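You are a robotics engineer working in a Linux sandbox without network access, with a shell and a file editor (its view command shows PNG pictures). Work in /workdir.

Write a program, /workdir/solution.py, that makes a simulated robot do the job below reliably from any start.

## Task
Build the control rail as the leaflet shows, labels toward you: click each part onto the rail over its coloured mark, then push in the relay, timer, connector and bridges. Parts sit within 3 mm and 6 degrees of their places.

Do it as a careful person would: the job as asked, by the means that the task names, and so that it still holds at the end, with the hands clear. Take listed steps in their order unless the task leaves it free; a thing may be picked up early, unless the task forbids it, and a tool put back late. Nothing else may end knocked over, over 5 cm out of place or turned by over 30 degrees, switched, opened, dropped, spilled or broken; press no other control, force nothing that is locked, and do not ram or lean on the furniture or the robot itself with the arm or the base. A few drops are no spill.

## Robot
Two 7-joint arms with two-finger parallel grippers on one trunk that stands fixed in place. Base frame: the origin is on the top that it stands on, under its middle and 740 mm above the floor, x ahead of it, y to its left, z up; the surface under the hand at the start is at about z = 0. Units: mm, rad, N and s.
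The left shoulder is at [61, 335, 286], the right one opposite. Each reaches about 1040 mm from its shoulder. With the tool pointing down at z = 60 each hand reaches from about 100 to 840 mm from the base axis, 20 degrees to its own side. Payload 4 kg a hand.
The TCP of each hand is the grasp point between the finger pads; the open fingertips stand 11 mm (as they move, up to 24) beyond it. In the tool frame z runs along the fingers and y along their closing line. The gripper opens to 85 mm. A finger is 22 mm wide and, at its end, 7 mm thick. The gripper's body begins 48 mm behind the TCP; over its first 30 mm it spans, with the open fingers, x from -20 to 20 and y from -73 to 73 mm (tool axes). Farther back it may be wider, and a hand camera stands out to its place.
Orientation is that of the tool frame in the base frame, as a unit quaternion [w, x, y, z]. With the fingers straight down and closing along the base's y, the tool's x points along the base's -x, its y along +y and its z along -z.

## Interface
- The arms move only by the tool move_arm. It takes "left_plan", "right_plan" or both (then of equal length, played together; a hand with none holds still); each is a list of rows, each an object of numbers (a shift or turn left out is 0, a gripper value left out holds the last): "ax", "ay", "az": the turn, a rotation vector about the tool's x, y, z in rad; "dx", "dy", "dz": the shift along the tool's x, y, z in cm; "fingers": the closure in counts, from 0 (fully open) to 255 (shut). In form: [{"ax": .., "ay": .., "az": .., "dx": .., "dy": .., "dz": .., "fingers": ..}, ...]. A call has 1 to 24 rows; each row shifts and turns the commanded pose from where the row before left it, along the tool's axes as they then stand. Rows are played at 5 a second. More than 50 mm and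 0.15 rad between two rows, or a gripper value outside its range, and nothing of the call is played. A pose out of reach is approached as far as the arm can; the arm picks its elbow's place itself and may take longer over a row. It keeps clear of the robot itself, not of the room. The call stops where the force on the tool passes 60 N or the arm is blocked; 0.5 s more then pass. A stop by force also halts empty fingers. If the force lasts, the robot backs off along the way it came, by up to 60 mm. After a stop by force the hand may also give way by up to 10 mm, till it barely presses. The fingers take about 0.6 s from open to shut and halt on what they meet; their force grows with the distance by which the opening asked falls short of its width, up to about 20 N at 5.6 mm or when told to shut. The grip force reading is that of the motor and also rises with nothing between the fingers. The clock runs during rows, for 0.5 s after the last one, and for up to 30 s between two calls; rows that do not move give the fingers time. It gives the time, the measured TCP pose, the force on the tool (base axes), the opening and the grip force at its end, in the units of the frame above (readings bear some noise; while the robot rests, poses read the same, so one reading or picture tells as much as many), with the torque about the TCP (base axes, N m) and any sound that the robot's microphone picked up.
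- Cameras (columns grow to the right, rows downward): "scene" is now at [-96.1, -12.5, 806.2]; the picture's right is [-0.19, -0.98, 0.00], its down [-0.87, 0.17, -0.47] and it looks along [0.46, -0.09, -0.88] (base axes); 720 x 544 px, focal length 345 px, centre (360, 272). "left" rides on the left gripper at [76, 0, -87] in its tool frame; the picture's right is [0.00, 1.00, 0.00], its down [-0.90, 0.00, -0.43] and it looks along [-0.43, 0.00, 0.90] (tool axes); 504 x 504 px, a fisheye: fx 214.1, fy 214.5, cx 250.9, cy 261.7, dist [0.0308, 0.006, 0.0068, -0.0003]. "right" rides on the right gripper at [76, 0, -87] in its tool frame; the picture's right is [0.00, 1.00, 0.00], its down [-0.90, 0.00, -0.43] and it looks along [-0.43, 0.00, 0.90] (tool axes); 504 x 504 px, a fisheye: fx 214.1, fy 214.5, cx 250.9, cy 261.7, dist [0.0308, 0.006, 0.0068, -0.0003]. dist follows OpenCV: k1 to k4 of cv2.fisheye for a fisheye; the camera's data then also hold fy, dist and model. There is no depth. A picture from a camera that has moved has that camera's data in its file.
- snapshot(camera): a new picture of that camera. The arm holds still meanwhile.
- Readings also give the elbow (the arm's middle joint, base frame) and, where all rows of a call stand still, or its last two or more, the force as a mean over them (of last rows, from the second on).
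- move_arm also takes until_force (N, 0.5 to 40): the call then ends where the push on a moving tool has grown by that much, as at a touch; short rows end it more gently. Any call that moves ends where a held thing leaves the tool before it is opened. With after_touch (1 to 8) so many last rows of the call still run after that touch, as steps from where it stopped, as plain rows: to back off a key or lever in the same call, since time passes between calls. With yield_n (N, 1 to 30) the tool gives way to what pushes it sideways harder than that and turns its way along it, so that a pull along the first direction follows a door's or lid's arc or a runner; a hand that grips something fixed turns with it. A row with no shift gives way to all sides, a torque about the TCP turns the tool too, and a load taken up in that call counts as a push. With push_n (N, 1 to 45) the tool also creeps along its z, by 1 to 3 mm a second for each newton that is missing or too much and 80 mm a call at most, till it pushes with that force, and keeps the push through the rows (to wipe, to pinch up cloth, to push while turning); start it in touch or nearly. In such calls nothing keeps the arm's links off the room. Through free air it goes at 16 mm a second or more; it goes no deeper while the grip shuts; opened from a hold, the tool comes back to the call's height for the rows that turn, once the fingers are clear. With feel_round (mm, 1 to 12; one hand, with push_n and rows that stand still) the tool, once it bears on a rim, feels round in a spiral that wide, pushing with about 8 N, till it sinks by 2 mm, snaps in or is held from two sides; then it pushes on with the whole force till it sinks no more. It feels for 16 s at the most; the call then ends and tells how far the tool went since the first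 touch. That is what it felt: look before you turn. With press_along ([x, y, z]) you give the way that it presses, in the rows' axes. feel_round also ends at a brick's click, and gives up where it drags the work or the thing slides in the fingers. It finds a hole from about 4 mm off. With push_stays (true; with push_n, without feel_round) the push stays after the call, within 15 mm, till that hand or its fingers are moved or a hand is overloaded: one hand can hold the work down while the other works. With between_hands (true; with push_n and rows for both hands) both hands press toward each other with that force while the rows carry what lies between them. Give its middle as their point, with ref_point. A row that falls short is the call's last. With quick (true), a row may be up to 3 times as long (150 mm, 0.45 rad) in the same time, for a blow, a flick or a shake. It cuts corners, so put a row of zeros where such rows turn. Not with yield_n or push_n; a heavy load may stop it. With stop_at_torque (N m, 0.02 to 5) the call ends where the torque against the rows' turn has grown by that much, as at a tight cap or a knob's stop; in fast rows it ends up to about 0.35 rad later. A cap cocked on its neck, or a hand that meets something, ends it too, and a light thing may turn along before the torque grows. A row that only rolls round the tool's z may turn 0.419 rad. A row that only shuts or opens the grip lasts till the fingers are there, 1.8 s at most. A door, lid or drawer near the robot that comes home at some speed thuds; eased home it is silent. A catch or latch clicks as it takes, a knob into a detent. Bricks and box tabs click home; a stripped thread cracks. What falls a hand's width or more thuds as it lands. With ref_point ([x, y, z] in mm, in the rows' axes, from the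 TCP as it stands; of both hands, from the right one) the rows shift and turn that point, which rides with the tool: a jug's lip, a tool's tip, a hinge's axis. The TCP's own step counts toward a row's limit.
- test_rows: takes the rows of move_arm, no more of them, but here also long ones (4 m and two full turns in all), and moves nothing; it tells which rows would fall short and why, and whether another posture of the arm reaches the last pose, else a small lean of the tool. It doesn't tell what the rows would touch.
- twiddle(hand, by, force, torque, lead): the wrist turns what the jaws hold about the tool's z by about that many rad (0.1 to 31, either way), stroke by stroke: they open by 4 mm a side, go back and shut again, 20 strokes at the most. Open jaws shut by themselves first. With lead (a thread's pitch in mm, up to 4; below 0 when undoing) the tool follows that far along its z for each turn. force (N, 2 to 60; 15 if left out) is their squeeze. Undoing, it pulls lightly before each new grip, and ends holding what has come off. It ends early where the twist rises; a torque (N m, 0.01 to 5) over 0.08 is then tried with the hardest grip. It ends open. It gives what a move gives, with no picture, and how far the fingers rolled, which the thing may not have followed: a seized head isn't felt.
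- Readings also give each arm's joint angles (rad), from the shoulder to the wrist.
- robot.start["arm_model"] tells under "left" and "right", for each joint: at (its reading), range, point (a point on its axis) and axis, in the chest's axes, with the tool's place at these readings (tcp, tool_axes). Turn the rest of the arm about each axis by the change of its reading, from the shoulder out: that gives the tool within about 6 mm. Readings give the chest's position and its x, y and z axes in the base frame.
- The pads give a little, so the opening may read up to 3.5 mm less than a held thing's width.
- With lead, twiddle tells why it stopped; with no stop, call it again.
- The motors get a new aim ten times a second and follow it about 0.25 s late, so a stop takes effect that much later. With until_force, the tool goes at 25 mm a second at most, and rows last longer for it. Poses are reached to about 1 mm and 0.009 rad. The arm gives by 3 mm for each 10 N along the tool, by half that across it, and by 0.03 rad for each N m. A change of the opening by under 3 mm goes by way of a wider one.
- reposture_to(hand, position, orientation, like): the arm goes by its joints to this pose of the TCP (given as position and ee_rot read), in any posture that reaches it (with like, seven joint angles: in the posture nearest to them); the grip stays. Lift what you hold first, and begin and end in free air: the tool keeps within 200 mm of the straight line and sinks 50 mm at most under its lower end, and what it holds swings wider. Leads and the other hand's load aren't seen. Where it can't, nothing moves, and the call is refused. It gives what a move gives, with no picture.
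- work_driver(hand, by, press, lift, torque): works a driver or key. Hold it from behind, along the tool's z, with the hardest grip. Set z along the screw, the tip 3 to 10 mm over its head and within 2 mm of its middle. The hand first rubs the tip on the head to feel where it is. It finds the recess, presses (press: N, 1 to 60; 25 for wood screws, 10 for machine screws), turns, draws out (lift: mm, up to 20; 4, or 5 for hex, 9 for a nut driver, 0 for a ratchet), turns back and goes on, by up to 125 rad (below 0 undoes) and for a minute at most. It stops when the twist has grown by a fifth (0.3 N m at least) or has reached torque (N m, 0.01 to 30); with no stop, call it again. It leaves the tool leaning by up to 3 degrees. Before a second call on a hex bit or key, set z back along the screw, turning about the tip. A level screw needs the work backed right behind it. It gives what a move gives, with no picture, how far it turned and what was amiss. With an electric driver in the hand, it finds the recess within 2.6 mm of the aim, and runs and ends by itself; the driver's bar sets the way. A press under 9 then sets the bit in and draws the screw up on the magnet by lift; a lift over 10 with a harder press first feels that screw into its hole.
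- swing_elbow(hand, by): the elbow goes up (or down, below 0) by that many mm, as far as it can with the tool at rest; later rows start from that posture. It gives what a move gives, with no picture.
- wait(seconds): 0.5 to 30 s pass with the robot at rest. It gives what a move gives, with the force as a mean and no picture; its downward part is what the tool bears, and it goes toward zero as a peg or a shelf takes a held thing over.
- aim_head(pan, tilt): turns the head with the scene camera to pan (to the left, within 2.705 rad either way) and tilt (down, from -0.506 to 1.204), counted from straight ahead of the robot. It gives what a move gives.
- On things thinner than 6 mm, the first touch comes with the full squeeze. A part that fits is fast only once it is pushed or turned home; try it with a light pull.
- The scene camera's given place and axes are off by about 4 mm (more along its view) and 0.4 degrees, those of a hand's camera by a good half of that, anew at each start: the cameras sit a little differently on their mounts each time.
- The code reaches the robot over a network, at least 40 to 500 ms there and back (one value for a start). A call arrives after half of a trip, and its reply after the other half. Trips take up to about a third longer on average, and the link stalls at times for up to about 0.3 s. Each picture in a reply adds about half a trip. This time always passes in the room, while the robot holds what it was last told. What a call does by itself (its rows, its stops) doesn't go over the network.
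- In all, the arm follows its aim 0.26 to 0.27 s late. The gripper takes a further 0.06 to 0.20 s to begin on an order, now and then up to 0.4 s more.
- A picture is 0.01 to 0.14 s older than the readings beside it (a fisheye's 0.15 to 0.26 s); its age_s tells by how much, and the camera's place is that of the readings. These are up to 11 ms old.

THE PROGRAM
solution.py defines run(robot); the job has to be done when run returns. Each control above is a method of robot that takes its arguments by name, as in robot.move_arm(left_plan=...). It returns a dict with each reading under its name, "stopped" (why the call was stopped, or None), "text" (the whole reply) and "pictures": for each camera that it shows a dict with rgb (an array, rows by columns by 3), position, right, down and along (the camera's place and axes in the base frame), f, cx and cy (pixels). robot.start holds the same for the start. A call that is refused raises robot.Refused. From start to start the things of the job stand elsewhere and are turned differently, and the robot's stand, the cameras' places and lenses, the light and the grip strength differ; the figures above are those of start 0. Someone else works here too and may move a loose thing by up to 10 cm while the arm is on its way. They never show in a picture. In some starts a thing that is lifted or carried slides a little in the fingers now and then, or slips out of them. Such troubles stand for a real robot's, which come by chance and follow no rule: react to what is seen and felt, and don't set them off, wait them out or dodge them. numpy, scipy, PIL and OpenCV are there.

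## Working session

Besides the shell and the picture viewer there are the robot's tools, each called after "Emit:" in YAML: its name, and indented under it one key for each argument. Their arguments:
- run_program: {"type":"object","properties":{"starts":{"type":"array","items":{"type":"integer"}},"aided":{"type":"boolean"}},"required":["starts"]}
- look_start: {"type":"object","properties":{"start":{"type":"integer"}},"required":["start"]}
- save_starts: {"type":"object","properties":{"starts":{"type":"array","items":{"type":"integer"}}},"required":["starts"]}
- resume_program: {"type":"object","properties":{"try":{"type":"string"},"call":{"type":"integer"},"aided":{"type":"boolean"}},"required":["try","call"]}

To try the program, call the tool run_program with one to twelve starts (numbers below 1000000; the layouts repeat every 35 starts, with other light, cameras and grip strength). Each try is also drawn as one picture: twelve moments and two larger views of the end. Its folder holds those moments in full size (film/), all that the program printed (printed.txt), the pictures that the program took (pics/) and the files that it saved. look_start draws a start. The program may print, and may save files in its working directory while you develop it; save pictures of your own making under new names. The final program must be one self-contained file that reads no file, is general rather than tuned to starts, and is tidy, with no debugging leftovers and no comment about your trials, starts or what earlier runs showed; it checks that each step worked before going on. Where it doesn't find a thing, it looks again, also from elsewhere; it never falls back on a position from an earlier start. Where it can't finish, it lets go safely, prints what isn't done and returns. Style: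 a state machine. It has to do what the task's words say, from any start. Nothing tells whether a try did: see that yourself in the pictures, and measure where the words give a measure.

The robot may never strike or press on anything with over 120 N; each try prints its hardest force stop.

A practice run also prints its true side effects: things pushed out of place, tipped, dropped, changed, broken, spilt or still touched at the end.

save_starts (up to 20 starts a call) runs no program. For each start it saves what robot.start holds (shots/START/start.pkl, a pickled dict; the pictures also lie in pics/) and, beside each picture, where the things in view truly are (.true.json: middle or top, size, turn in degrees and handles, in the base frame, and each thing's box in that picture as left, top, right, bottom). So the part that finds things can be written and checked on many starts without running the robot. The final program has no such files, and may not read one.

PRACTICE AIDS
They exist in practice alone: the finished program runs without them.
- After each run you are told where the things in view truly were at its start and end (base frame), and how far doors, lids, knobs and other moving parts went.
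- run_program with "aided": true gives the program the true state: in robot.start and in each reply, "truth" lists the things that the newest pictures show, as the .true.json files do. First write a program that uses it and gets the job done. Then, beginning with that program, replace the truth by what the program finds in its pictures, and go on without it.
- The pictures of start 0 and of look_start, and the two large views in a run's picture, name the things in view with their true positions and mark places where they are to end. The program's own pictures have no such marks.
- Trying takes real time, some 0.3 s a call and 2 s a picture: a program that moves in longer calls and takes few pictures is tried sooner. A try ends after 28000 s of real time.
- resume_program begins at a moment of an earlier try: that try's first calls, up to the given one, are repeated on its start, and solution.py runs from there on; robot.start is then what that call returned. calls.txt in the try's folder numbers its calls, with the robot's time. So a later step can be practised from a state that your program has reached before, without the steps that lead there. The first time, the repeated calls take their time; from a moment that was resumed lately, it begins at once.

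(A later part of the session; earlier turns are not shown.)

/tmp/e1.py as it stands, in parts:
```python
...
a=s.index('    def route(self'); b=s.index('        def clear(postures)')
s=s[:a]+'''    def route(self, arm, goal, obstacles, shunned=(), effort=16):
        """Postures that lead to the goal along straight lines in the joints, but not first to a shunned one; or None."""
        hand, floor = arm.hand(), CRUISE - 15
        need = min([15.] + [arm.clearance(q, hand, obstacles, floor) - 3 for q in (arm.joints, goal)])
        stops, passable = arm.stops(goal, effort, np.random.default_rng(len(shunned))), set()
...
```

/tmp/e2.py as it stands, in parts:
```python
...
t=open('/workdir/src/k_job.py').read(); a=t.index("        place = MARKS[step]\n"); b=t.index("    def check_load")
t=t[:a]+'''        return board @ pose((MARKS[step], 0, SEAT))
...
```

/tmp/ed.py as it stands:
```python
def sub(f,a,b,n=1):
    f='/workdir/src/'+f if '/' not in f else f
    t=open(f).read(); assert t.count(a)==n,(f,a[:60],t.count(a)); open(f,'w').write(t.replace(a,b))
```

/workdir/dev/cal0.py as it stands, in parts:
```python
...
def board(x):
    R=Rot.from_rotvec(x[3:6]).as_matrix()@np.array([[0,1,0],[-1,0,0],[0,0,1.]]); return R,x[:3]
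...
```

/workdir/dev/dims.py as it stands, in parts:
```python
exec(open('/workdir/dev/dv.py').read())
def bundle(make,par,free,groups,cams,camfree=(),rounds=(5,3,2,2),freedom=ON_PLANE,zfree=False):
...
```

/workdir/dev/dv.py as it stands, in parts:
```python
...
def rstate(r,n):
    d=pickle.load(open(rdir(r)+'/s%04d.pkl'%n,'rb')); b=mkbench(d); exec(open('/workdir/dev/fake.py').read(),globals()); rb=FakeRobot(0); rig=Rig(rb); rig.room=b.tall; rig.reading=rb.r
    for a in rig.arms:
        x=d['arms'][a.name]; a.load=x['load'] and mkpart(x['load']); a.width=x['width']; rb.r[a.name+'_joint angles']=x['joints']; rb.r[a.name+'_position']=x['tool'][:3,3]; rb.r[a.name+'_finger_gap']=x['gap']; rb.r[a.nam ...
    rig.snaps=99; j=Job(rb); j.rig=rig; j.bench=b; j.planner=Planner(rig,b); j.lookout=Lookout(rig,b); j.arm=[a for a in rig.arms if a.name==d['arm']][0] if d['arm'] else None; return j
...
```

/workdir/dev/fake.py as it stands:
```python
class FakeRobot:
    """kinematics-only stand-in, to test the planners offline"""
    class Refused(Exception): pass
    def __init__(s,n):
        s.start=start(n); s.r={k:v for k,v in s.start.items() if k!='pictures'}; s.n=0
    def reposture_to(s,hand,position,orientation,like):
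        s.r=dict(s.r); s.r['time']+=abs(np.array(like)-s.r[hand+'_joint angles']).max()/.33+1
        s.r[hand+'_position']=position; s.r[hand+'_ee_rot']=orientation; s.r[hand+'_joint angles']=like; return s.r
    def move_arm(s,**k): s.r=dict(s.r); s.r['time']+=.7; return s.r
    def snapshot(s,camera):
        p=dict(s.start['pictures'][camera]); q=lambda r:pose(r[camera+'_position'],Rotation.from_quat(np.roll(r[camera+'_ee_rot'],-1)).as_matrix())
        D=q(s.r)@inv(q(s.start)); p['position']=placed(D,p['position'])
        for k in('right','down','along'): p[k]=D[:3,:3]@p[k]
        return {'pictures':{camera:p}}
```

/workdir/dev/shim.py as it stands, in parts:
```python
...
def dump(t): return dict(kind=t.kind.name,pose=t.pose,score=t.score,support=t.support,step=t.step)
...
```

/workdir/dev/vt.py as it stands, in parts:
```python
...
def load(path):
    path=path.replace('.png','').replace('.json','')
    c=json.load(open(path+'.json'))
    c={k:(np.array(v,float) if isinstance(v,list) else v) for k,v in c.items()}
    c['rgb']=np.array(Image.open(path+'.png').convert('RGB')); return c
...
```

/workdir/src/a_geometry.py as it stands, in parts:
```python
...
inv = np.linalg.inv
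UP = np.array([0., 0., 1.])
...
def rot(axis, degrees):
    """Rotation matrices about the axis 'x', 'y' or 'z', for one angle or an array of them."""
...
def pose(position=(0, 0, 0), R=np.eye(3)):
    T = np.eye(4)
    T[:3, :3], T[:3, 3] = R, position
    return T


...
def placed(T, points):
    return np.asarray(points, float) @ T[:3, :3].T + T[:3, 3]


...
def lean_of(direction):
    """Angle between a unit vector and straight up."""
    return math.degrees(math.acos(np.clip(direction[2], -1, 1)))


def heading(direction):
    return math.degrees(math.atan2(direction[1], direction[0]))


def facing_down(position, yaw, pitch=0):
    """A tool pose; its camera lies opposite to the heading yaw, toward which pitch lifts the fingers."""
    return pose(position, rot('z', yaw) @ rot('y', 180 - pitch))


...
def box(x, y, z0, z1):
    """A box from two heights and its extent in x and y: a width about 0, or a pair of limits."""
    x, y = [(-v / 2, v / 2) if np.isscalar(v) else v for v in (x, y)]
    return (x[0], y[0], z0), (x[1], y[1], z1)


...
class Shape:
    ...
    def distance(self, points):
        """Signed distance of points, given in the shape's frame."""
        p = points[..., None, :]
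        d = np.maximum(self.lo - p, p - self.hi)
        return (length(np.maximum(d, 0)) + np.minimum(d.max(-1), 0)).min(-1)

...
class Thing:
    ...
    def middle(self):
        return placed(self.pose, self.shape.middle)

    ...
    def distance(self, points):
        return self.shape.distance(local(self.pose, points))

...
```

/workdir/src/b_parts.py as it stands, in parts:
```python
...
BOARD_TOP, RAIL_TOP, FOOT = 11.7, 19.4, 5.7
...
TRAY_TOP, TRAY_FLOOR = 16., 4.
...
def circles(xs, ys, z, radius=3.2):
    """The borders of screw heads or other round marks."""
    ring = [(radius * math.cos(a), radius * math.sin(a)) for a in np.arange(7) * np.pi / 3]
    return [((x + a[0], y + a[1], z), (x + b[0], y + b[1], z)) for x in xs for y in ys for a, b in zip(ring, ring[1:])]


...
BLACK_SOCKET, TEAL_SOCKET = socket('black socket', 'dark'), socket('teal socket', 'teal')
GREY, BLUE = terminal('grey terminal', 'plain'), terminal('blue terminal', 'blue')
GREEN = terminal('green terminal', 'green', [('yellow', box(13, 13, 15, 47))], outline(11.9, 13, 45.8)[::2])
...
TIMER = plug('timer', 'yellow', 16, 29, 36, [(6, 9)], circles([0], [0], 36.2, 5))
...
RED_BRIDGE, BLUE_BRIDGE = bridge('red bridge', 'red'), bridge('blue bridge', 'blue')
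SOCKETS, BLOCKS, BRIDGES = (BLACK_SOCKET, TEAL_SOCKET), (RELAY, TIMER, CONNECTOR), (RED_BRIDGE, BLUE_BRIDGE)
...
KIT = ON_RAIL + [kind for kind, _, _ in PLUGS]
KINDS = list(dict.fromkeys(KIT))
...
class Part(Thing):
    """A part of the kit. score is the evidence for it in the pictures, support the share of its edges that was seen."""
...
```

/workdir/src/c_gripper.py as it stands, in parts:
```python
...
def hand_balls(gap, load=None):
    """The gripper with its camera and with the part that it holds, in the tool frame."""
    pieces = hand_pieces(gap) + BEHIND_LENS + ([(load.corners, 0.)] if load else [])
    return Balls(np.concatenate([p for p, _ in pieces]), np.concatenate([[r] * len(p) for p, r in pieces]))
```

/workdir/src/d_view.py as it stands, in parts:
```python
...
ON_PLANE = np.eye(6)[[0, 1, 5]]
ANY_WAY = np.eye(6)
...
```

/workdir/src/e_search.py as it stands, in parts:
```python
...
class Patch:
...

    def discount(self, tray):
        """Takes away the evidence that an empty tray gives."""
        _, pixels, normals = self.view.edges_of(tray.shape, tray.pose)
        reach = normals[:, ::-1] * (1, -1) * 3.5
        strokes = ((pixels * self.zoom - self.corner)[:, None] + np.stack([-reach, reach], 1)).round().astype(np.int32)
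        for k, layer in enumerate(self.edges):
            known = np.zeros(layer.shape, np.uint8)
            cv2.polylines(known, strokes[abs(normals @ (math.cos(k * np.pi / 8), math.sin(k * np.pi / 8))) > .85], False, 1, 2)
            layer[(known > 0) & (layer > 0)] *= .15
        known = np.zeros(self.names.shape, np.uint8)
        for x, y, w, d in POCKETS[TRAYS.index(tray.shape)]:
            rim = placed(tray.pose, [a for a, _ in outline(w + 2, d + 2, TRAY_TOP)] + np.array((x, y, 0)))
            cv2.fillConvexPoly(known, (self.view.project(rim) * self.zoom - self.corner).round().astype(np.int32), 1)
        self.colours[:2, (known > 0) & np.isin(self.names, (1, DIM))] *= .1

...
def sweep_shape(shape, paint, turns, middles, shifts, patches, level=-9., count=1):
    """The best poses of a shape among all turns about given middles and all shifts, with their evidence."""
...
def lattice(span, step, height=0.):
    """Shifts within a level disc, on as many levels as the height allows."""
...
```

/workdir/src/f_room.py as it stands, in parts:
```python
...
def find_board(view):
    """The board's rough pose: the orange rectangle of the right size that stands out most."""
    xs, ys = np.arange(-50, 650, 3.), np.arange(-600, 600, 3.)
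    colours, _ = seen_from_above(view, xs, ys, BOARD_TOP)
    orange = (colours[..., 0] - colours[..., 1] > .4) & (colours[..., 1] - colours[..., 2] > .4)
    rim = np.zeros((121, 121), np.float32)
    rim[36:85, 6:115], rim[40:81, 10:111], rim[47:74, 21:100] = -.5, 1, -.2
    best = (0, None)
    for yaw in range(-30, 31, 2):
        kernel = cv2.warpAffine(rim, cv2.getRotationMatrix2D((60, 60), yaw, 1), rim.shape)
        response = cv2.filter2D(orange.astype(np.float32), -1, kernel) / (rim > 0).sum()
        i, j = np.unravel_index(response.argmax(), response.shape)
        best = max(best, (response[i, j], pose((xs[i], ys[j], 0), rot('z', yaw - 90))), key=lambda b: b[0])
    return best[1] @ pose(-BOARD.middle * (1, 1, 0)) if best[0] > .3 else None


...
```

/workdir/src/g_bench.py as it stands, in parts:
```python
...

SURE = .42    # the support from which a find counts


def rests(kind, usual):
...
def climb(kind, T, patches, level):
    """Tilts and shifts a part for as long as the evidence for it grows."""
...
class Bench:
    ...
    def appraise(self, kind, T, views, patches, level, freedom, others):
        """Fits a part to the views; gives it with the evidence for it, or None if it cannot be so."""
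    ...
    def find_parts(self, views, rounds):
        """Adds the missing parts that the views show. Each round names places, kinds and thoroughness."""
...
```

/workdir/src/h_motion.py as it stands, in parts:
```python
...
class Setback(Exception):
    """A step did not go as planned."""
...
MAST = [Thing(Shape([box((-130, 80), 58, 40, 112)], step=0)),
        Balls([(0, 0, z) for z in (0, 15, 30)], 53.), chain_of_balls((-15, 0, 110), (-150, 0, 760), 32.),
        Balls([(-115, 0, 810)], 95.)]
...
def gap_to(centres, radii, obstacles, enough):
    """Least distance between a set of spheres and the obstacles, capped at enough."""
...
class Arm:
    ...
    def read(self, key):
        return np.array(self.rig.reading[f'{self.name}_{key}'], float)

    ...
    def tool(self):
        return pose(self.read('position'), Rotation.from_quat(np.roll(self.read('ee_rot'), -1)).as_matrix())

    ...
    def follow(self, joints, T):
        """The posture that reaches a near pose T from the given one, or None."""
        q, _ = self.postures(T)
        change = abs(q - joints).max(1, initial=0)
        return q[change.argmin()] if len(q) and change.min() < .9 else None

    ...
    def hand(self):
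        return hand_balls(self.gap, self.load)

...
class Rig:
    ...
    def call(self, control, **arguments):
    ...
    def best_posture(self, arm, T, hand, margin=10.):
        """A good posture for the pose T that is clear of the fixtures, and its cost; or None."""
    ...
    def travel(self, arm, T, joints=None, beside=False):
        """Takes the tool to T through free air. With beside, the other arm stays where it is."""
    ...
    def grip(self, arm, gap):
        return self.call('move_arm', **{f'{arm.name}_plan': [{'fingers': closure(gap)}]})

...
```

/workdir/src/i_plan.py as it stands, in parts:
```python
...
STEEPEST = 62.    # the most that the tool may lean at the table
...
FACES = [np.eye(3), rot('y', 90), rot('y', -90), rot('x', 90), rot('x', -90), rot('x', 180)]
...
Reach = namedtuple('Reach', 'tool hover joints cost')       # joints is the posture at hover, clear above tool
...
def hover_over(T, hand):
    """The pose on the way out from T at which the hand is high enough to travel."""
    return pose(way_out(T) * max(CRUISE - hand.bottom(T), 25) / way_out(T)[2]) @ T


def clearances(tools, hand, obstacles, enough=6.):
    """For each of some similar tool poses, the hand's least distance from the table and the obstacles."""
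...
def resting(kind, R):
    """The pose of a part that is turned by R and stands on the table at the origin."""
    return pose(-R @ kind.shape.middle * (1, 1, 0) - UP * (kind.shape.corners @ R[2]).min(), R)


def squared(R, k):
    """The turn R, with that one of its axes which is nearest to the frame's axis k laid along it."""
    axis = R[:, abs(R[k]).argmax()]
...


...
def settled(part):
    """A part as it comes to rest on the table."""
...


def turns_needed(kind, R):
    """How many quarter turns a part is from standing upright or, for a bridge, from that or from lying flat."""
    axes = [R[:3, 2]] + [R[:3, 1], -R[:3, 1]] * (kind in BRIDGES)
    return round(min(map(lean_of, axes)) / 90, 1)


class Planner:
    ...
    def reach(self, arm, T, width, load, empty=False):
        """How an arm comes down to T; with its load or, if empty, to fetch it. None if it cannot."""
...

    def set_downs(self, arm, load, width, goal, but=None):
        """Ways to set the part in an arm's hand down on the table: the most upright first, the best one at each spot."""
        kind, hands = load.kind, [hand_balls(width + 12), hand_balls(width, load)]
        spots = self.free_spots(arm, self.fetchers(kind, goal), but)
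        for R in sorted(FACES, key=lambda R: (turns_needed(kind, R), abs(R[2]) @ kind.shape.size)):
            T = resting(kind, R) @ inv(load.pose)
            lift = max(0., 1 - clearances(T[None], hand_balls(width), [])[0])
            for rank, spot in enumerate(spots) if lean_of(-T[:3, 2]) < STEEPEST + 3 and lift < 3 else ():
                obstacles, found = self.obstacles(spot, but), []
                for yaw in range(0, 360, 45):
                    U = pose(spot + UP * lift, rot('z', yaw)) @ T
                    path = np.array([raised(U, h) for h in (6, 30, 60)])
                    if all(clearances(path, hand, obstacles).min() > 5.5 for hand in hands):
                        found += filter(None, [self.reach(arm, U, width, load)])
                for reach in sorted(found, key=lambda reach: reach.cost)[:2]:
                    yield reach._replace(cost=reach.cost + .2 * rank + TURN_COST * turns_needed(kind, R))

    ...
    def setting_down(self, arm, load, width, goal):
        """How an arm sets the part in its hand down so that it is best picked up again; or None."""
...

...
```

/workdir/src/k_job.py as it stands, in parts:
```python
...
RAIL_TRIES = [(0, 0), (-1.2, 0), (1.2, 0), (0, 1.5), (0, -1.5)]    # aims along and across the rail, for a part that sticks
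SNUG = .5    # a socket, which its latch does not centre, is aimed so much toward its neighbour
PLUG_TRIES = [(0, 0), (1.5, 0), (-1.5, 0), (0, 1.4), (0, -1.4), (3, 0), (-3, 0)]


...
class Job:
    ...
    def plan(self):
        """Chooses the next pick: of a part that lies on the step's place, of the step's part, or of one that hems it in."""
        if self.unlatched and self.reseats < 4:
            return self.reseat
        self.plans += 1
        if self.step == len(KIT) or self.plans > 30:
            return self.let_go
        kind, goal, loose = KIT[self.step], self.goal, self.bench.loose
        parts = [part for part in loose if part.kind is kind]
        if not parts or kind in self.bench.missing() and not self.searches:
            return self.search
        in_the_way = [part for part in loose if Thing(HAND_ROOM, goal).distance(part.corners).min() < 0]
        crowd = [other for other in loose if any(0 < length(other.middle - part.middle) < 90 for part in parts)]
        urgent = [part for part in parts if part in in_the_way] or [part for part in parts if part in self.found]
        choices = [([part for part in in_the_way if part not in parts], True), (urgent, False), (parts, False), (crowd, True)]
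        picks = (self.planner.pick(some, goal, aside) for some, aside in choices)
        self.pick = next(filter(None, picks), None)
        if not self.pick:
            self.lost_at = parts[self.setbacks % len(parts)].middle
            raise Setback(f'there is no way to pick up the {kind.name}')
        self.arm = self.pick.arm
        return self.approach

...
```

```bash
cd /workdir; cat > /tmp/t8.py <<'E'
exec(open('/workdir/dev/dv.py').read())
seed=int(sys.argv[1]); rng=np.random.default_rng(seed); mode=sys.argv[2]
runs=[r for r in sorted(glob.glob('/workdir/runs/02[01]_*')) if len(glob.glob(r+'/s0*.pkl'))>45]
def states(r):
    out={}
    for f in sorted(glob.glob(r+'/s0*.pkl')):
        d=pickle.load(open(f,'rb'))
        if d['next']=='plan': out.setdefault(len(d['fitted']),int(f[-8:-4]))
    return out
cases=[(k,i) for k in KINDS if k not in (TEAL_SOCKET,BLUE,GREEN,TIMER,BLUE_BRIDGE) for i in range(6)]
if len(sys.argv)>3: cases=[c for c in cases if sys.argv[3] in c[0].name]*int(sys.argv[4])
for k,i in cases:
    r=runs[rng.integers(len(runs))]; S=states(r); step=KIT.index(k)
    if step not in S: continue
    j=rstate(r,S[step]); b=j.bench; pl=j.planner; rig=j.rig
    for p in [p for p in b.loose if p.kind is k]: b.loose.remove(p)
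    R=rot('z',rng.uniform(0,360))@FACES[i]
    while True:
        P=np.r_[rng.uniform(60,600),rng.uniform(-600,450),0] if mode=='table' else b.board.middle*(1,1,0)+np.r_[rng.uniform(-110,110),rng.uniform(-220,220),0]
        for z in (0,BOARD_TOP,TRAY_TOP,RAIL_TOP)[:1 if mode=='table' else 4]:
            part=Part(k,pose(P+UP*z)@resting(k,R)); skin=placed(part.pose,k.shape.skin)
            g=gap_to(skin,np.zeros(len(skin)),b.fixed+b.loose+b.tall+MAST+[a.column for a in rig.arms],50)
            if g>-.2: break
        if g>(3 if mode=='table' else -.2) and (z==0 or min(t.distance((P+UP*z)[None])[0] for t in b.fixed)<1): break
    b.loose.append(part); out=[]; t0=time.process_time(); j.searches=1
    for n in range(7):
        try:
            j.plan(); p=j.pick; a=p.arm
            pl.failed.append((a,p.reach.tool)); rig.travel(a,p.reach.hover,p.reach.joints); pl.failed.pop()
            out.append(('*' if p.part.kind is not k else '')+'%s%d:%.0f'%(p.purpose[:4],p.grip.width,p.cost))
            b.loose.remove(p.part); a.load=Part(p.part.kind,inv(p.grip.tool)); a.width=p.grip.width; rig.robot.r[a.name+'_finger_gap']=a.width
            T=hover_over(p.reach.tool,a.hand()); q=a.follow(a.joints,T); rig.call.__self__.reading=rig.robot.reposture_to(a.name,T[:3,3],np.roll(Rotation.from_matrix(T[:3,:3]).as_quat(),1),q) if False else rig.robot.reposture_to(a.name,T[:3,3],np.roll(Rotation.from_matrix(T[:3,:3]).as_quat(),1),q)
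            if p.purpose!='set_down': break
            for m in range(4):
                re=pl.setting_down(a,a.load,a.width,j.goal)
                try: rig.travel(a,re.hover,re.joints); break
                except Setback as e: out.append('LOADED:'+str(e)[-28:]); pl.failed.append((a,re.tool))
            pl.used.append(re.tool[:3,3]); b.loose.append(settled(Part(a.load.kind,re.tool@a.load.pose))); a.load=None; rig.robot.r[a.name+'_finger_gap']=85
        except Setback as e:
            out.append('SB:'+str(e)[:34]); j.setbacks+=1
            if 'no way to pick' in str(e): break
    print(r[-7:],k.name[:9].ljust(9),i,part.middle.round(),out,'%.0fs'%(time.process_time()-t0),flush=True)
E
sed -i 's/rig.reading=rb.r$/rig.reading=rb.r/' dev/dv.py; python - <<'E'
s=open('/workdir/dev/fake.py').read()
s=s.replace("s.r=dict(s.r); s.r['time']+=abs","s.r['time']+=abs").replace("s.r=dict(s.r); s.r['time']+=.7","s.r['time']+=.7").replace("s.n=0","s.n=0; s.r['text']=''; s.r['stopped']=None")
open('/workdir/dev/fake.py','w').write(s)
E
(timeout 550 python -u /tmp/t8.py 1 table > /tmp/o1.txt 2>&1 &) ; timeout 550 python -u /tmp/t8.py 2 board > /tmp/o2.txt 2>&1; sleep 5; cat /tmp/o1.txt; echo; cat /tmp/o2.txt
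```

```text
start31 power sup 0 [138. 396.  28.] ['set_40:5', 'carr56:2'] 5s
_start5 power sup 1 [ 75. 191.  20.] ['set_56:13', 'set_56:7', 'carr56:2'] 7s
start64 power sup 2 [211. -91.  20.] ['set_56:6', 'carr56:2'] 4s
start41 power sup 3 [147. 418.  28.] ['set_40:13', 'set_40:6', 'carr56:2'] 14s
start30 power sup 4 [397. 216.  28.] ['set_40:12', 'set_40:6', 'carr56:2'] 8s
_start5 power sup 5 [ 555. -558.   28.] ['set_56:14', 'set_56:6', 'carr56:2'] 10s
start54 breaker   0 [94. 73. 31.] ['set_18:4', 'carr36:2'] 5s
start41 breaker   1 [140. 261.   9.] ['set_56:6', 'carr36:2'] 4s
_start2 breaker   2 [ 163. -514.    9.] ['set_56:9', 'carr36:3'] 7s
start48 breaker   3 [525. 320.  28.] ['set_18:6', 'carr36:2'] 3s
start27 breaker   4 [64. 78. 28.] ['set_16:13', 'set_18:7', 'carr36:2'] 19s
start31 breaker   5 [495. 412.  31.] ['set_56:14', 'set_56:6', 'carr36:2'] 8s
start67 black soc 0 [ 378. -574.   14.] ['set_22:4', 'carr56:2'] 3s
start21 black soc 1 [193. 207.  11.] ['set_56:6', 'carr56:2'] 4s
start67 black soc 2 [ 94. 267.  11.] ['set_56:14', 'set_56:6', 'carr56:2'] 13s
start23 black soc 3 [ 274. -594.   28.] ['set_22:6', 'carr56:2'] 4s
start47 black soc 4 [117.  65.  28.] ['set_22:12', 'set_22:6', 'carr56:2'] 10s
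start25 black soc 5 [452.  87.  14.] ['set_56:14', 'set_56:7', 'carr56:2'] 10s
start21 grey term 0 [166. 446.  23.] ['set_12:5', 'carr36:2'] 6s
start30 grey term 1 [377. 282.   6.] ['set_52:6', 'carr36:3'] 4s
start54 grey term 2 [ 119. -387.    6.] ['set_52:6', 'carr36:2'] 5s
start54 grey term 3 [371. 420.  26.] ['set_12:6', 'carr36:2'] 4s
start67 grey term 4 [470.  27.  26.] ['set_12:6', 'carr36:2'] 4s
start57 grey term 5 [432. -75.  23.] ['set_12:13', 'set_12:6', 'carr36:2'] 8s
start41 end stop  0 [ 175. -461.   19.] ['set_10:5', 'carr30:3'] 5s
_start2 end stop  1 [ 484. -290.    5.] ['set_46:7', 'carr30:2'] 5s
start67 end stop  2 [140. 413.   5.] ['set_30:7', 'carr30:2'] 5s
start57 end stop  3 [127. 170.  23.] ['set_10:8', 'carr30:3'] 5s
start23 end stop  5 [185. 283.  19.] ['set_10:14', 'set_10:7', 'carr30:2'] 12s
start43 relay     0 [274. 388.  18.] ['set_16:4', 'carr29:2'] 5s
_start3 relay     1 [594. 196.   8.] ['set_29:6', 'carr29:2'] 5s
start61 relay     2 [ 332. -582.    8.] ['set_29:6', 'carr29:2'] 3s
_start3 relay     3 [ 464. -135.   14.] ['set_16:5', 'carr29:2'] 4s
start23 relay     5 [495.  62.  18.] ['set_29:14', 'set_29:6', 'carr29:2'] 11s
start30 connector 0 [  74. -131.   13.] ['set_24:4', 'carr10:2'] 12s
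_start3 connector 1 [180. -10.  12.] ['set_10:6', 'carr10:2'] 6s
start21 connector 2 [455.  32.  12.] ['set_10:6', 'carr10:2'] 5s
_start3 connector 3 [ 483. -336.    5.] ['set_26:12', 'set_24:7', 'carr10:2'] 8s
start41 connector 4 [  78. -404.    5.] ['set_24:15', 'set_24:7', 'carr10:2'] 10s
_start2 connector 5 [ 368. -434.   13.] ['set_10:14', 'set_10:6', 'carr10:2'] 9s
start10 red bridg 0 [ 132. -552.   13.] ['set_23:5', 'carr9:2'] 5s
start68 red bridg 1 [164. -36.  11.] ['set_9:6', 'carr9:2'] 4s
start27 red bridg 2 [575. 236.  11.] ['set_9:6', 'carr9:2'] 4s
start31 red bridg 3 [  72. -476.    4.] ['SB:there is no way to pick up the red'] 4s
start47 red bridg 4 [ 203. -297.    4.] ['hand23:6'] 1s

start64 power sup 0 [ 242. -368.   44.] ['set_40:5', 'carr56:2'] 3s
start25 power sup 1 [345. -44.  32.] ['set_56:6', 'carr56:2'] 2s
start24 power sup 2 [ 347. -106.   32.] ['set_56:6', 'carr56:2'] 3s
start21 power sup 3 [ 287. -109.   40.] ['set_40:6', 'carr56:2'] 5s
start27 power sup 4 [ 341. -113.   40.] ['set_40:6', 'carr56:2'] 3s
start27 power sup 5 [335.  73.  40.] ['set_40:14', 'set_40:6', 'carr56:2'] 8s
start31 breaker   0 [275.  89.  43.] ['carr36:2'] 0s
_start5 breaker   1 [ 354. -191.   21.] ['set_56:6', 'carr36:2'] 2s
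start25 breaker   2 [285. 137.  25.] ['set_56:6', 'carr36:2'] 6s
start67 breaker   3 [369. -62.  40.] ['set_18:6', 'carr36:2'] 3s
_start3 breaker   4 [ 224. -282.   44.] ['set_18:8', 'carr36:2'] 4s
start23 breaker   5 [ 222. -195.   31.] ['set_18:14', 'set_18:6', 'carr36:2'] 9s
start41 black soc 0 [312.  21.  30.] ['carr56:2'] 1s
_start5 black soc 1 [311.  32.  27.] ['set_56:6', 'carr56:2'] 5s
start41 black soc 2 [ 323. -373.   27.] ['set_56:6', 'carr56:2'] 4s
start24 black soc 3 [404.  53.  28.] ['set_22:7', 'carr56:2'] 6s
_start2 black soc 4 [102. 172.  28.] ['set_22:8', 'carr56:3'] 11s
start10 black soc 5 [ 299. -152.   26.] ['set_56:14', 'set_56:9', 'carr56:2'] 11s
start24 grey term 0 [ 201. -227.   23.] ['carr36:3'] 1s
_start2 grey term 1 [197. -59.  18.] ['set_52:8', 'carr36:2'] 6s
start24 grey term 2 [400. 131.  22.] ['set_52:6', 'carr36:2'] 3s
start47 grey term 3 [ 370. -263.   42.] ['set_12:6', 'carr36:2'] 4s
start64 grey term 4 [391. -42.  26.] ['set_12:6', 'carr36:2'] 5s
start23 grey term 5 [ 415. -123.   23.] ['set_12:13', 'set_12:6', 'carr36:3'] 8s
start69 end stop  0 [298.  63.  30.] ['carr30:2'] 2s
_start2 end stop  1 [190. 237.  21.] ['set_46:7', 'carr30:2'] 5s
_start3 end stop  2 [211.  96.   5.] ['set_46:7', 'carr30:3'] 5s
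start43 end stop  3 [ 358. -307.   35.] ['set_10:6', 'carr30:3'] 5s
_start5 end stop  4 [400. -97.  23.] ['set_10:6', 'carr30:3'] 6s
start41 end stop  5 [ 256. -186.   30.] ['set_10:14', 'set_10:6', 'carr30:3'] 10s
start41 relay     0 [412.  23.  34.] ['carr29:2'] 1s
start61 relay     1 [ 396. -185.    8.] ['set_29:9', 'carr29:2'] 8s
start67 relay     2 [325. 181.  24.] ['set_29:6', 'carr29:2'] 4s
start21 relay     3 [362. 237.  30.] ['set_16:6', 'carr29:2'] 6s
start57 relay     4 [345.  26.  30.] ['set_16:6', 'carr29:2'] 4s
start25 relay     5 [361.  96.  18.] ['set_16:14', 'set_16:6', 'carr29:2'] 13s
start61 connector 0 [215.  73.  13.] ['carr10:2'] 1s
start20 connector 1 [360.   8.  12.] ['set_10:7', 'carr10:2'] 5s
start69 connector 2 [ 354. -167.   23.] ['set_26:12', 'set_10:6', 'carr10:2'] 10s
start25 connector 3 [ 396. -184.    5.] ['set_24:8', 'carr10:2'] 4s
start69 connector 4 [ 414. -140.    5.] ['set_24:7', 'carr10:2'] 5s
start31 connector 5 [361. -24.  24.] ['set_10:14', 'set_10:6', 'carr10:2'] 12s
start20 red bridg 0 [ 410. -317.   13.] ['carr9:2'] 1s
start10 red bridg 1 [416. 132.  27.] ['set_9:6', 'carr9:2'] 4s
start64 red bridg 2 [ 252. -363.   27.] ['set_9:6', 'carr9:2'] 7s
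start69 red bridg 3 [253. -60.  16.] ['hand23:4'] 1s
start68 red bridg 4 [ 406. -137.    4.] ['hand23:4'] 1s
start30 red bridg 5 [199. 372.  29.] ['set_9:13', 'set_9:12', 'set_9:12', 'set_9:12', 'set_9:12', 'set_9:12', 'set_9:12'] 92s
```

```bash
cd /workdir; cat > /tmp/e2.py <<'E'
exec(open('/tmp/ed.py').read())
sub('i_plan.py','''    axes = [R[:3, 2]] + [R[:3, 1], -R[:3, 1]] * (kind in BRIDGES)
    return round(min(map(lean_of, axes)) / 90, 1)
''','''    turns = lean_of(R[:3, 2]) / 90
    return round(turns * (1 - abs(R[2, 1])) if kind in BRIDGES else turns, 1)
''')
E
python /tmp/e2.py; cat > /tmp/t9.py <<'E'
exec(open('/workdir/dev/dv.py').read())
seed=int(sys.argv[1]); rng=np.random.default_rng(seed)
runs=[r for r in sorted(glob.glob('/workdir/runs/02[01]_*')) if len(glob.glob(r+'/s0*.pkl'))>45]
S={}
for r in runs:
    S[r]={}
    for f in sorted(glob.glob(r+'/s0*.pkl')):
        d=pickle.load(open(f,'rb'))
        if d['next']=='plan': S[r].setdefault(len(d['fitted']),int(f[-8:-4]))
T0=time.time(); n=0; bad=[]
while time.time()-T0<float(sys.argv[2]):
    r=runs[rng.integers(len(runs))]; step=int(rng.integers(19)) if len(sys.argv)<4 else int(rng.integers(16,19)); k=KIT[step]
    if step not in S[r]: continue
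    j=rstate(r,S[r][step]); b=j.bench; pl=j.planner; rig=j.rig
    ps=[p for p in b.loose if p.kind is k]
    if not ps: continue
    old=ps[rng.integers(len(ps))]
    for p in ps: b.loose.remove(p)
    for _ in range(100):
        a=rng.uniform(0,360); P=old.middle*(1,1,0)+rot('z',a)[:,0]*rng.uniform(30,100)
        part=Part(k,pose(P)@resting(k,rot('z',rng.uniform(0,360))@squared(old.pose[:3,:3],2))); skin=placed(part.pose,k.shape.skin)
        if gap_to(skin,np.zeros(len(skin)),b.fixed+b.loose+b.tall+MAST+[a.column for a in rig.arms],50)>6: break
    else: continue
    b.loose.append(part); j.searches=1; n+=1
    try:
        j.plan(); p=j.pick
        if p.cost>11 or p.part is not part: print('  hard',r[-7:],k.name,part.middle.round(),p.part.kind.name,p.purpose,'%.0f'%p.cost,flush=True)
    except Setback as e:
        near=min(b.fixed+[q for q in b.loose if q is not part],key=lambda t:t.distance(skin).min())
        print('NONE',r[-7:],k.name,part.middle.round(),'yaw %.0f'%heading(part.pose[:3,0]),'gap %.0f'%near.distance(skin).min(),'col %.0f'%min(a.column.distance(skin).min() for a in rig.arms),'mast %.0f'%min(m.distance(skin).min() for m in MAST),'tall %.0f'%min(m.distance(skin).min() for m in b.tall),flush=True)
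        bad.append((r,S[r][step],k.name,part.pose))
pickle.dump(bad,open('/tmp/bad%d.pkl'%seed,'wb')); print(n,len(bad))
E
(timeout 560 python -u /tmp/t9.py 1 480 > /tmp/o1.txt 2>&1 &) ; timeout 560 python -u /tmp/t9.py 2 480 bridge > /tmp/o2.txt 2>&1; sleep 15; cat /tmp/o1.txt; echo; cat /tmp/o2.txt
```

```text
  hard start68 connector [ 548. -434.   13.] connector set_down 14
  hard start10 black socket [ 561. -390.   11.] black socket set_down 12
323 0
_start3 red bridg 5 [460.  83.  13.] ['set_9:12', 'set_9:12', 'set_9:12', 'set_9:12', 'set_9:12', 'set_9:12', 'set_9:12'] 111s

  hard start41 red bridge [125. 213.  11.] red bridge set_down 13
  hard start41 red bridge [ 91. 127.  11.] red bridge set_down 12
  hard start41 red bridge [156. 111.  11.] red bridge set_down 12
  hard start41 red bridge [199. 212.  11.] red bridge set_down 12
NONE start48 red bridge [63. 40.  4.] yaw -35 gap 151 col 225 mast 7 tall 362
298 1
```

```bash
cd /workdir; (timeout 280 python -u /tmp/t8.py 5 table bridge 3 > /tmp/o3.txt 2>&1 &) ; timeout 280 python -u /tmp/t8.py 6 board bridge 3 > /tmp/o4.txt 2>&1; sleep 5; cat /tmp/o3.txt; echo; cat /tmp/o4.txt
```

```text
start48 red bridg 0 [  89. -197.   13.] ['carr9:4'] 2s
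start61 red bridg 1 [  84. -549.   11.] ['set_9:8', 'carr9:2'] 10s
start21 red bridg 2 [ 187. -143.   11.] ['set_9:6', 'carr9:2'] 4s
start69 red bridg 3 [545. 286.   4.] ['hand23:4'] 1s
start20 red bridg 4 [ 535. -533.    4.] ['hand23:4'] 1s
start30 red bridg 5 [ 530. -361.   13.] ['set_9:15', 'set_9:6', 'carr9:2'] 10s
start41 red bridg 0 [ 70. 143.  13.] ['carr9:2'] 1s
start67 red bridg 1 [ 495. -268.   11.] ['set_9:6', 'carr9:2'] 7s
start20 red bridg 2 [302. 239.  11.] ['set_9:6', 'carr9:2'] 6s
start21 red bridg 3 [ 564. -510.    4.] ['set_27:6', 'hand23:4'] 4s
start64 red bridg 4 [190. 178.   4.] ['hand23:4'] 1s
start64 red bridg 5 [ 429. -113.   13.] ['set_9:14', 'set_9:6', 'carr9:2'] 10s
start69 red bridg 0 [118. 127.  13.] ['carr9:2'] 1s
start24 red bridg 1 [ 165. -190.   11.] ['set_9:12', 'set_9:6', 'carr9:2'] 14s
start21 red bridg 2 [445.  43.  11.] ['set_9:12', 'set_9:6', 'carr9:2'] 11s
start61 red bridg 3 [596. 160.   4.] ['hand23:4'] 1s
_start3 red bridg 4 [319. 406.   4.] ['hand23:5'] 0s
start61 red bridg 5 [ 277. -599.   13.] ['set_9:20', 'set_9:14', 'set_9:6', 'carr9:2'] 19s

start31 red bridg 0 [418. 137.  13.] ['carr9:2'] 1s
start41 red bridg 1 [273. -92.  23.] ['set_9:11', 'carr9:2'] 7s
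start31 red bridg 2 [416. 223.  11.] ['set_9:12', 'set_9:6', 'carr9:2'] 10s
start20 red bridg 3 [ 210. -301.    4.] ['hand23:5'] 1s
start41 red bridg 4 [ 339. -338.    4.] ['set_23:7', 'hand23:4'] 6s
start64 red bridg 5 [ 320. -345.   13.] ['set_9:15', 'set_9:6', 'carr9:2'] 12s
start31 red bridg 0 [271.  43.  24.] ['set_9:6', 'carr9:2'] 8s
start64 red bridg 1 [ 414. -270.   11.] ['set_9:6', 'carr9:2'] 5s
start57 red bridg 2 [268.  -4.  11.] ['set_9:9', 'carr9:2'] 6s
start67 red bridg 3 [253. 100.  16.] ['hand23:4'] 1s
_start5 red bridg 4 [352. -40.  16.] ['set_23:6', 'hand23:4'] 6s
start31 red bridg 5 [234. -30.  13.] ['set_9:15', 'set_9:6', 'carr9:2'] 13s
start68 red bridg 0 [261. -93.  24.] ['carr9:2'] 4s
start64 red bridg 1 [320. -10.  11.] ['set_9:6', 'carr9:2'] 7s
start41 red bridg 2 [ 331. -299.   23.] ['set_16:8', 'hand23:5'] 10s
start47 red bridg 3 [370. -57.  16.] ['set_27:6', 'hand23:4'] 4s
_start5 red bridg 4 [269. -49.  16.] ['hand23:4'] 1s
start64 red bridg 5 [419. -25.  13.] ['set_9:14', 'set_9:6', 'carr9:2'] 8s
```

```bash
cd /workdir; grep -n '.\{121,\}' src/*.py | cut -c1-200
```

```text
src/b_parts.py:52:                [box(12, 36, 31, 46), box(12, 52, 2, 31)], labels + list(paint), lines + circles([0], (-11.5, 11.5), 45.8))
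src/c_gripper.py:38:BEHIND_LENS = [(np.array([(78, 0, -103.), (56, 0, -122.)]), 24.), (np.array([(58, y, -158.) for y in (-26, 0, 26)]), 23.),
src/d_view.py:31:        self.cells = None                                                                    # the table's cells in sight
src/e_search.py:73:            cv2.polylines(known, strokes[abs(normals @ (math.cos(k * np.pi / 8), math.sin(k * np.pi / 8))) > .85], False, 1, 2)
src/f_room.py:57:        best = max(best, (response[i, j], pose(points[i + 2, j], rot('z', yaw - 90) @ rot('x', -32))), key=lambda b: b[0])
src/f_room.py:80:    (guess, _), = sweep_shape(shape, None, rot('z', np.arange(-turn, turn + 1, 1.5)) @ T[:3, :3], placed(T, shape.middle),
src/g_bench.py:141:                found += [(BOARD_TOP, 0), (RAIL_TOP, 0)] if thing is self.board else [(TRAY_FLOOR, TRAY_TOP), (TRAY_TOP, 0)]
src/g_bench.py:159:        (_, part.score), = sweep_shape(kind.shape, kind.paint, T[None, :3, :3], part.middle, lattice(1, 1), patches, level)
src/g_bench.py:171:        inner = [patch.colours[:, patch.size // 3:-patch.size // 3, patch.size // 3:-patch.size // 3] for patch in patches]
src/g_bench.py:179:                    found = sweep_shape(kind.shape, kind.paint, turns, (*place[:2], floor + height), shifts, patches, level, 2)
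src/g_bench.py:190:                parts.append(self.appraise(kind, climb(kind, T, patches, level), views, patches, level, ANY_WAY, others))
src/g_bench.py:198:        (near, _), = sweep_shape(part.shape, part.kind.paint, rot('z', np.arange(-12, 13, 4)) @ part.pose[:3, :3], part.middle,
src/h_motion.py:147:        stops += [start + random.random() * (goal - start) + random.normal(0, .35, 7) + .2 * lift for _ in range(effort)]
src/h_motion.py:228:        """Postures that lead to the goal along straight lines in the joints, but not first to a shunned one; or None."""
src/h_motion.py:343:            raise Setback(f'the {arm.name} hand did not get to {T[:3, 3].round()}: {reply["stopped"] or "it fell short"}')
src/i_plan.py:138:        """The arms by which a part gets to its place: those that reach it or, for a bridge, hand it to one that does."""
src/i_plan.py:140:                if any(self.rig.best_posture(arm, goal @ facing_down(UP * 60, yaw), hand_balls(40)) for yaw in (0, 180))]
src/i_plan.py:163:        """Ways to set the part in an arm's hand down on the table: the most upright first, the best one at each spot."""
src/i_plan.py:218:                    found.append((Reach(T, T, offer[0], .3 * offer[1] + repeats + z / 200), Reach(U, hover, take[0], .3 * take[1])))
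src/i_plan.py:228:                room = np.min([clearances(goal @ twin @ tools, hand_balls(width + more), obstacles, 3.) for more in (0, 6)], 0)
src/i_plan.py:255:            faces = [(turns_needed(kind, R), lean, i) for i, (R, lean) in enumerate(zip(FACES, leans[1:])) if lean <= STEEPEST]
src/k_job.py:6:RAIL_TRIES = [(0, 0), (-1.2, 0), (1.2, 0), (0, 1.5), (0, -1.5)]    # aims along and across the rail, for a part that sticks
src/k_job.py:130:        bench.find_parts(views, [(bench.spots, KINDS, False), (bench.spots, [kind], True), (bench.pockets, [kind], False),
src/k_job.py:131:                                 (bench.faint_spots, [kind], False), (bench.tops, [kind], False), (bench.tops, [kind], True)])
src/k_job.py:138:        """Chooses the next pick: of a part that lies on the step's place, of the step's part, or of one that hems it in."""
src/k_job.py:151:        choices = [([part for part in in_the_way if part not in parts], True), (urgent, False), (parts, False), (crowd, True)]
```

```bash
cd /workdir; cat > /tmp/e3.py <<'E'
exec(open('/tmp/ed.py').read())
sub('b_parts.py','''                [box(12, 36, 31, 46), box(12, 52, 2, 31)], labels + list(paint), lines + circles([0], (-11.5, 11.5), 45.8))''',
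'''                [box(12, 36, 31, 46), box(12, 52, 2, 31)], labels + list(paint),
                lines + circles([0], (-11.5, 11.5), 45.8))''')
sub('c_gripper.py','''24.), (np.array([(58, y, -158.) for y in (-26, 0, 26)]), 23.),
''','''24.),
               (np.array([(58, y, -158.) for y in (-26, 0, 26)]), 23.),
''')
sub('d_view.py','''        self.cells = None                                                                    # the table's cells in sight
''','''        self.cells = self.signs = None    # the table's cells in sight, and the signs of things on them
''')
sub('e_search.py','''            cv2.polylines(known, strokes[abs(normals @ (math.cos(k * np.pi / 8), math.sin(k * np.pi / 8))) > .85], False, 1, 2)
''','''            parallel = abs(normals @ (math.cos(k * np.pi / 8), math.sin(k * np.pi / 8))) > .85
            cv2.polylines(known, strokes[parallel], False, 1, 2)
''')
sub('f_room.py','''        best = max(best, (response[i, j], pose(points[i + 2, j], rot('z', yaw - 90) @ rot('x', -32))), key=lambda b: b[0])
''','''        if response[i, j] > best[0]:
            best = (response[i, j], pose(points[i + 2, j], rot('z', yaw - 90) @ rot('x', -32)))
''')
sub('f_room.py','''        best = max(best, (response[i, j], pose((xs[i], ys[j], 0), rot('z', yaw - 90))), key=lambda b: b[0])
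''','''        if response[i, j] > best[0]:
            best = (response[i, j], pose((xs[i], ys[j], 0), rot('z', yaw - 90)))
''')
sub('f_room.py','''    (guess, _), = sweep_shape(shape, None, rot('z', np.arange(-turn, turn + 1, 1.5)) @ T[:3, :3], placed(T, shape.middle),
                              lattice(span, 3), patches)
''','''    turns = rot('z', np.arange(-turn, turn + 1, 1.5)) @ T[:3, :3]
    (guess, _), = sweep_shape(shape, None, turns, placed(T, shape.middle), lattice(span, 3), patches)
''')
sub('g_bench.py','''                found += [(BOARD_TOP, 0), (RAIL_TOP, 0)] if thing is self.board else [(TRAY_FLOOR, TRAY_TOP), (TRAY_TOP, 0)]
''','''                found += BOARD_FLOORS if thing is self.board else TRAY_FLOORS
''')
sub('g_bench.py','''SURE = .42    # the support from which a find counts
''','''SURE = .42    # the support from which a find counts
BOARD_FLOORS, TRAY_FLOORS = [(BOARD_TOP, 0), (RAIL_TOP, 0)], [(TRAY_FLOOR, TRAY_TOP), (TRAY_TOP, 0)]
''')
sub('g_bench.py','''        (_, part.score), = sweep_shape(kind.shape, kind.paint, T[None, :3, :3], part.middle, lattice(1, 1), patches, level)
        part.support = support
        part.score *= (.5 + support) * (1 if freedom is ON_PLANE else .9)
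''','''        (_, score), = sweep_shape(kind.shape, kind.paint, T[None, :3, :3], part.middle, lattice(1, 1), patches, level)
        part.score, part.support = score * (.5 + support) * (1 if freedom is ON_PLANE else .9), support
''')
sub('g_bench.py','''        inner = [patch.colours[:, patch.size // 3:-patch.size // 3, patch.size // 3:-patch.size // 3] for patch in patches]
        present = np.mean([(maps > 0).sum((1, 2)) for maps in inner], 0) > 25
''','''        present = np.mean([patch.colour_areas() for patch in patches], 0) > 25
''')
sub('e_search.py','''    def discount(self, tray):''','''    def colour_areas(self):
        """How many of the pixels near its middle agree with each colour."""
        inner = slice(self.size // 3, -self.size // 3)
        return (self.colours[:, inner, inner] > 0).sum((1, 2))

    def discount(self, tray):''')
sub('g_bench.py','''                    found = sweep_shape(kind.shape, kind.paint, turns, (*place[:2], floor + height), shifts, patches, level, 2)
''','''                    middle = (*place[:2], floor + height)
                    found = sweep_shape(kind.shape, kind.paint, turns, middle, shifts, patches, level, 2)
''')
sub('g_bench.py','''                parts.append(self.appraise(kind, climb(kind, T, patches, level), views, patches, level, ANY_WAY, others))
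''','''                better = climb(kind, T, patches, level)
                parts.append(self.appraise(kind, better, views, patches, level, ANY_WAY, others))
''')
sub('g_bench.py','''        (near, _), = sweep_shape(part.shape, part.kind.paint, rot('z', np.arange(-12, 13, 4)) @ part.pose[:3, :3], part.middle,
                                 lattice(8, 1.3), patches, level)
''','''        turns = rot('z', np.arange(-12, 13, 4)) @ part.pose[:3, :3]
        (near, _), = sweep_shape(part.shape, part.kind.paint, turns, part.middle, lattice(8, 1.3), patches, level)
''')
sub('h_motion.py','''        stops += [start + random.random() * (goal - start) + random.normal(0, .35, 7) + .2 * lift for _ in range(effort)]
''','''        stops += list(start + random.random((effort, 1)) * (goal - start) + random.normal(.2 * lift, .35, (effort, 7)))
''')
sub('h_motion.py','''Postures that lead to the goal along straight lines in the joints, but not first to a shunned one; or None.''','''Postures that lead to the goal by straight lines in the joints, not first to a shunned one; or None.''')
sub('h_motion.py','''            raise Setback(f'the {arm.name} hand did not get to {T[:3, 3].round()}: {reply["stopped"] or "it fell short"}')
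''','''            cause = reply['stopped'] or 'it fell short'
            raise Setback(f'the {arm.name} hand did not get to {T[:3, 3].round()}: {cause}')
''')
sub('i_plan.py','''        """The arms by which a part gets to its place: those that reach it or, for a bridge, hand it to one that does."""
        able = [arm for arm in self.rig.arms
                if any(self.rig.best_posture(arm, goal @ facing_down(UP * 60, yaw), hand_balls(40)) for yaw in (0, 180))]
''','''        """The arms that should pick a part up: those that reach its place or, for a bridge, their partners."""
        tools = [goal @ facing_down(UP * 60, yaw) for yaw in (0, 180)]
        able = [arm for arm in self.rig.arms if any(self.rig.best_posture(arm, T, hand_balls(40)) for T in tools)]
''')
sub('i_plan.py','''Ways to set the part in an arm's hand down on the table: the most upright first, the best one at each spot.''','''Ways to set the part in an arm's hand down on the table: the most upright first, the best at each spot.''')
sub('i_plan.py','''                    found.append((Reach(T, T, offer[0], .3 * offer[1] + repeats + z / 200), Reach(U, hover, take[0], .3 * take[1])))
''','''                    found.append((Reach(T, T, offer[0], .3 * offer[1] + repeats + z / 200),
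                                  Reach(U, hover, take[0], .3 * take[1])))
''')
sub('i_plan.py','''                room = np.min([clearances(goal @ twin @ tools, hand_balls(width + more), obstacles, 3.) for more in (0, 6)], 0)
''','''                room = np.minimum(*(clearances(goal @ twin @ tools, hand_balls(width + more), obstacles, 3.)
                                    for more in (0, 6)))
''')
sub('i_plan.py','''            faces = [(turns_needed(kind, R), lean, i) for i, (R, lean) in enumerate(zip(FACES, leans[1:])) if lean <= STEEPEST]
''','''            faces = [(turns_needed(kind, FACES[i]), lean, i) for i, lean in enumerate(leans[1:]) if lean <= STEEPEST]
''')
sub('k_job.py','''RAIL_TRIES = [(0, 0), (-1.2, 0), (1.2, 0), (0, 1.5), (0, -1.5)]    # aims along and across the rail, for a part that sticks
SNUG = .5    # a socket, which its latch does not centre, is aimed so much toward its neighbour
''','''SNUG = .5    # a socket, which its latch does not centre, is aimed so much toward its neighbour
RAIL_TRIES = [(0, 0), (-1.2, 0), (1.2, 0), (0, 1.5), (0, -1.5)]    # aims along and across the rail
''')
sub('k_job.py','''        bench.find_parts(views, [(bench.spots, KINDS, False), (bench.spots, [kind], True), (bench.pockets, [kind], False),
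                                 (bench.faint_spots, [kind], False), (bench.tops, [kind], False), (bench.tops, [kind], True)])
''','''        bench.find_parts(views, [(bench.spots, KINDS, False), (bench.spots, [kind], True),
                                 (bench.pockets, [kind], False), (bench.faint_spots, [kind], False),
                                 (bench.tops, [kind], False), (bench.tops, [kind], True)])
''')
sub('k_job.py','''Chooses the next pick: of a part that lies on the step's place, of the step's part, or of one that hems it in.''','''Chooses the next pick: of a part on the step's place, of the step's part, or of one that hems it in.''')
sub('k_job.py','''        choices = [([part for part in in_the_way if part not in parts], True), (urgent, False), (parts, False), (crowd, True)]
''','''        strays = [part for part in in_the_way if part not in parts]
        choices = [(strays, True), (urgent, False), (parts, False), (crowd, True)]
''')
E
python /tmp/e3.py; dev/mk.sh dev; grep -n '.\{121,\}' src/*.py | cut -c1-200; grep -n "view.arm\|\.arm\b" src/[a-j]*.py; timeout 100 python -u /tmp/t8.py 7 table "grey" 1 2>&1 | tail -3; cat /tmp/t7.py | head -20
```

```text
src/h_motion.py:210:        view.arm = arm
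start61 grey term 3 [598. 232.  26.] ['set_12:6', 'carr36:2'] 5s
start54 grey term 4 [ 176. -432.   26.] ['set_12:9', 'carr36:2'] 6s
start47 grey term 5 [  84. -563.   23.] ['set_12:17', 'set_12:7', 'carr36:2'] 17s
exec(open('/workdir/dev/dv.py').read())
# every hover view: does confirm still agree with the truth?
n=bad=0; t0=time.time()
for r in sorted(glob.glob('/workdir/runs/020_start*'))[int(sys.argv[1])::2]:
    L=open(r+'/log.txt').read().split('\n')
    for i,l in enumerate(L):
        if l.startswith('grasp') and L[i-1].startswith('   view'):
            v=rview(r,int(L[i-1].split()[1])); b=v.bench; m=np.array(L[i+1].split('[')[1].split(']')[0].split(),float); p=min(b.loose,key=lambda q:length(q.middle-m)); sup=float(L[i+1].split()[-2])
            if sup>.53: continue
            before=p.corners; ok=b.confirm(p,[v]); n+=1
            t=min([t for t in v.truth if NAMES.get(t['name']) is p.kind] or [None],key=lambda t:t and length(np.array(t['centre'])-p.middle))
            if length(p.corners-before).max()>5 or not ok: print(r[-7:],L[i-1].strip(),p.kind.name,ok,'%.2f->%.2f'%(sup,p.support),p.middle.round(),'up %.0f'%lean_of(p.pose[:3,2]),t and (t['centre'],t['tilt']))
print(n,time.time()-t0)
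```

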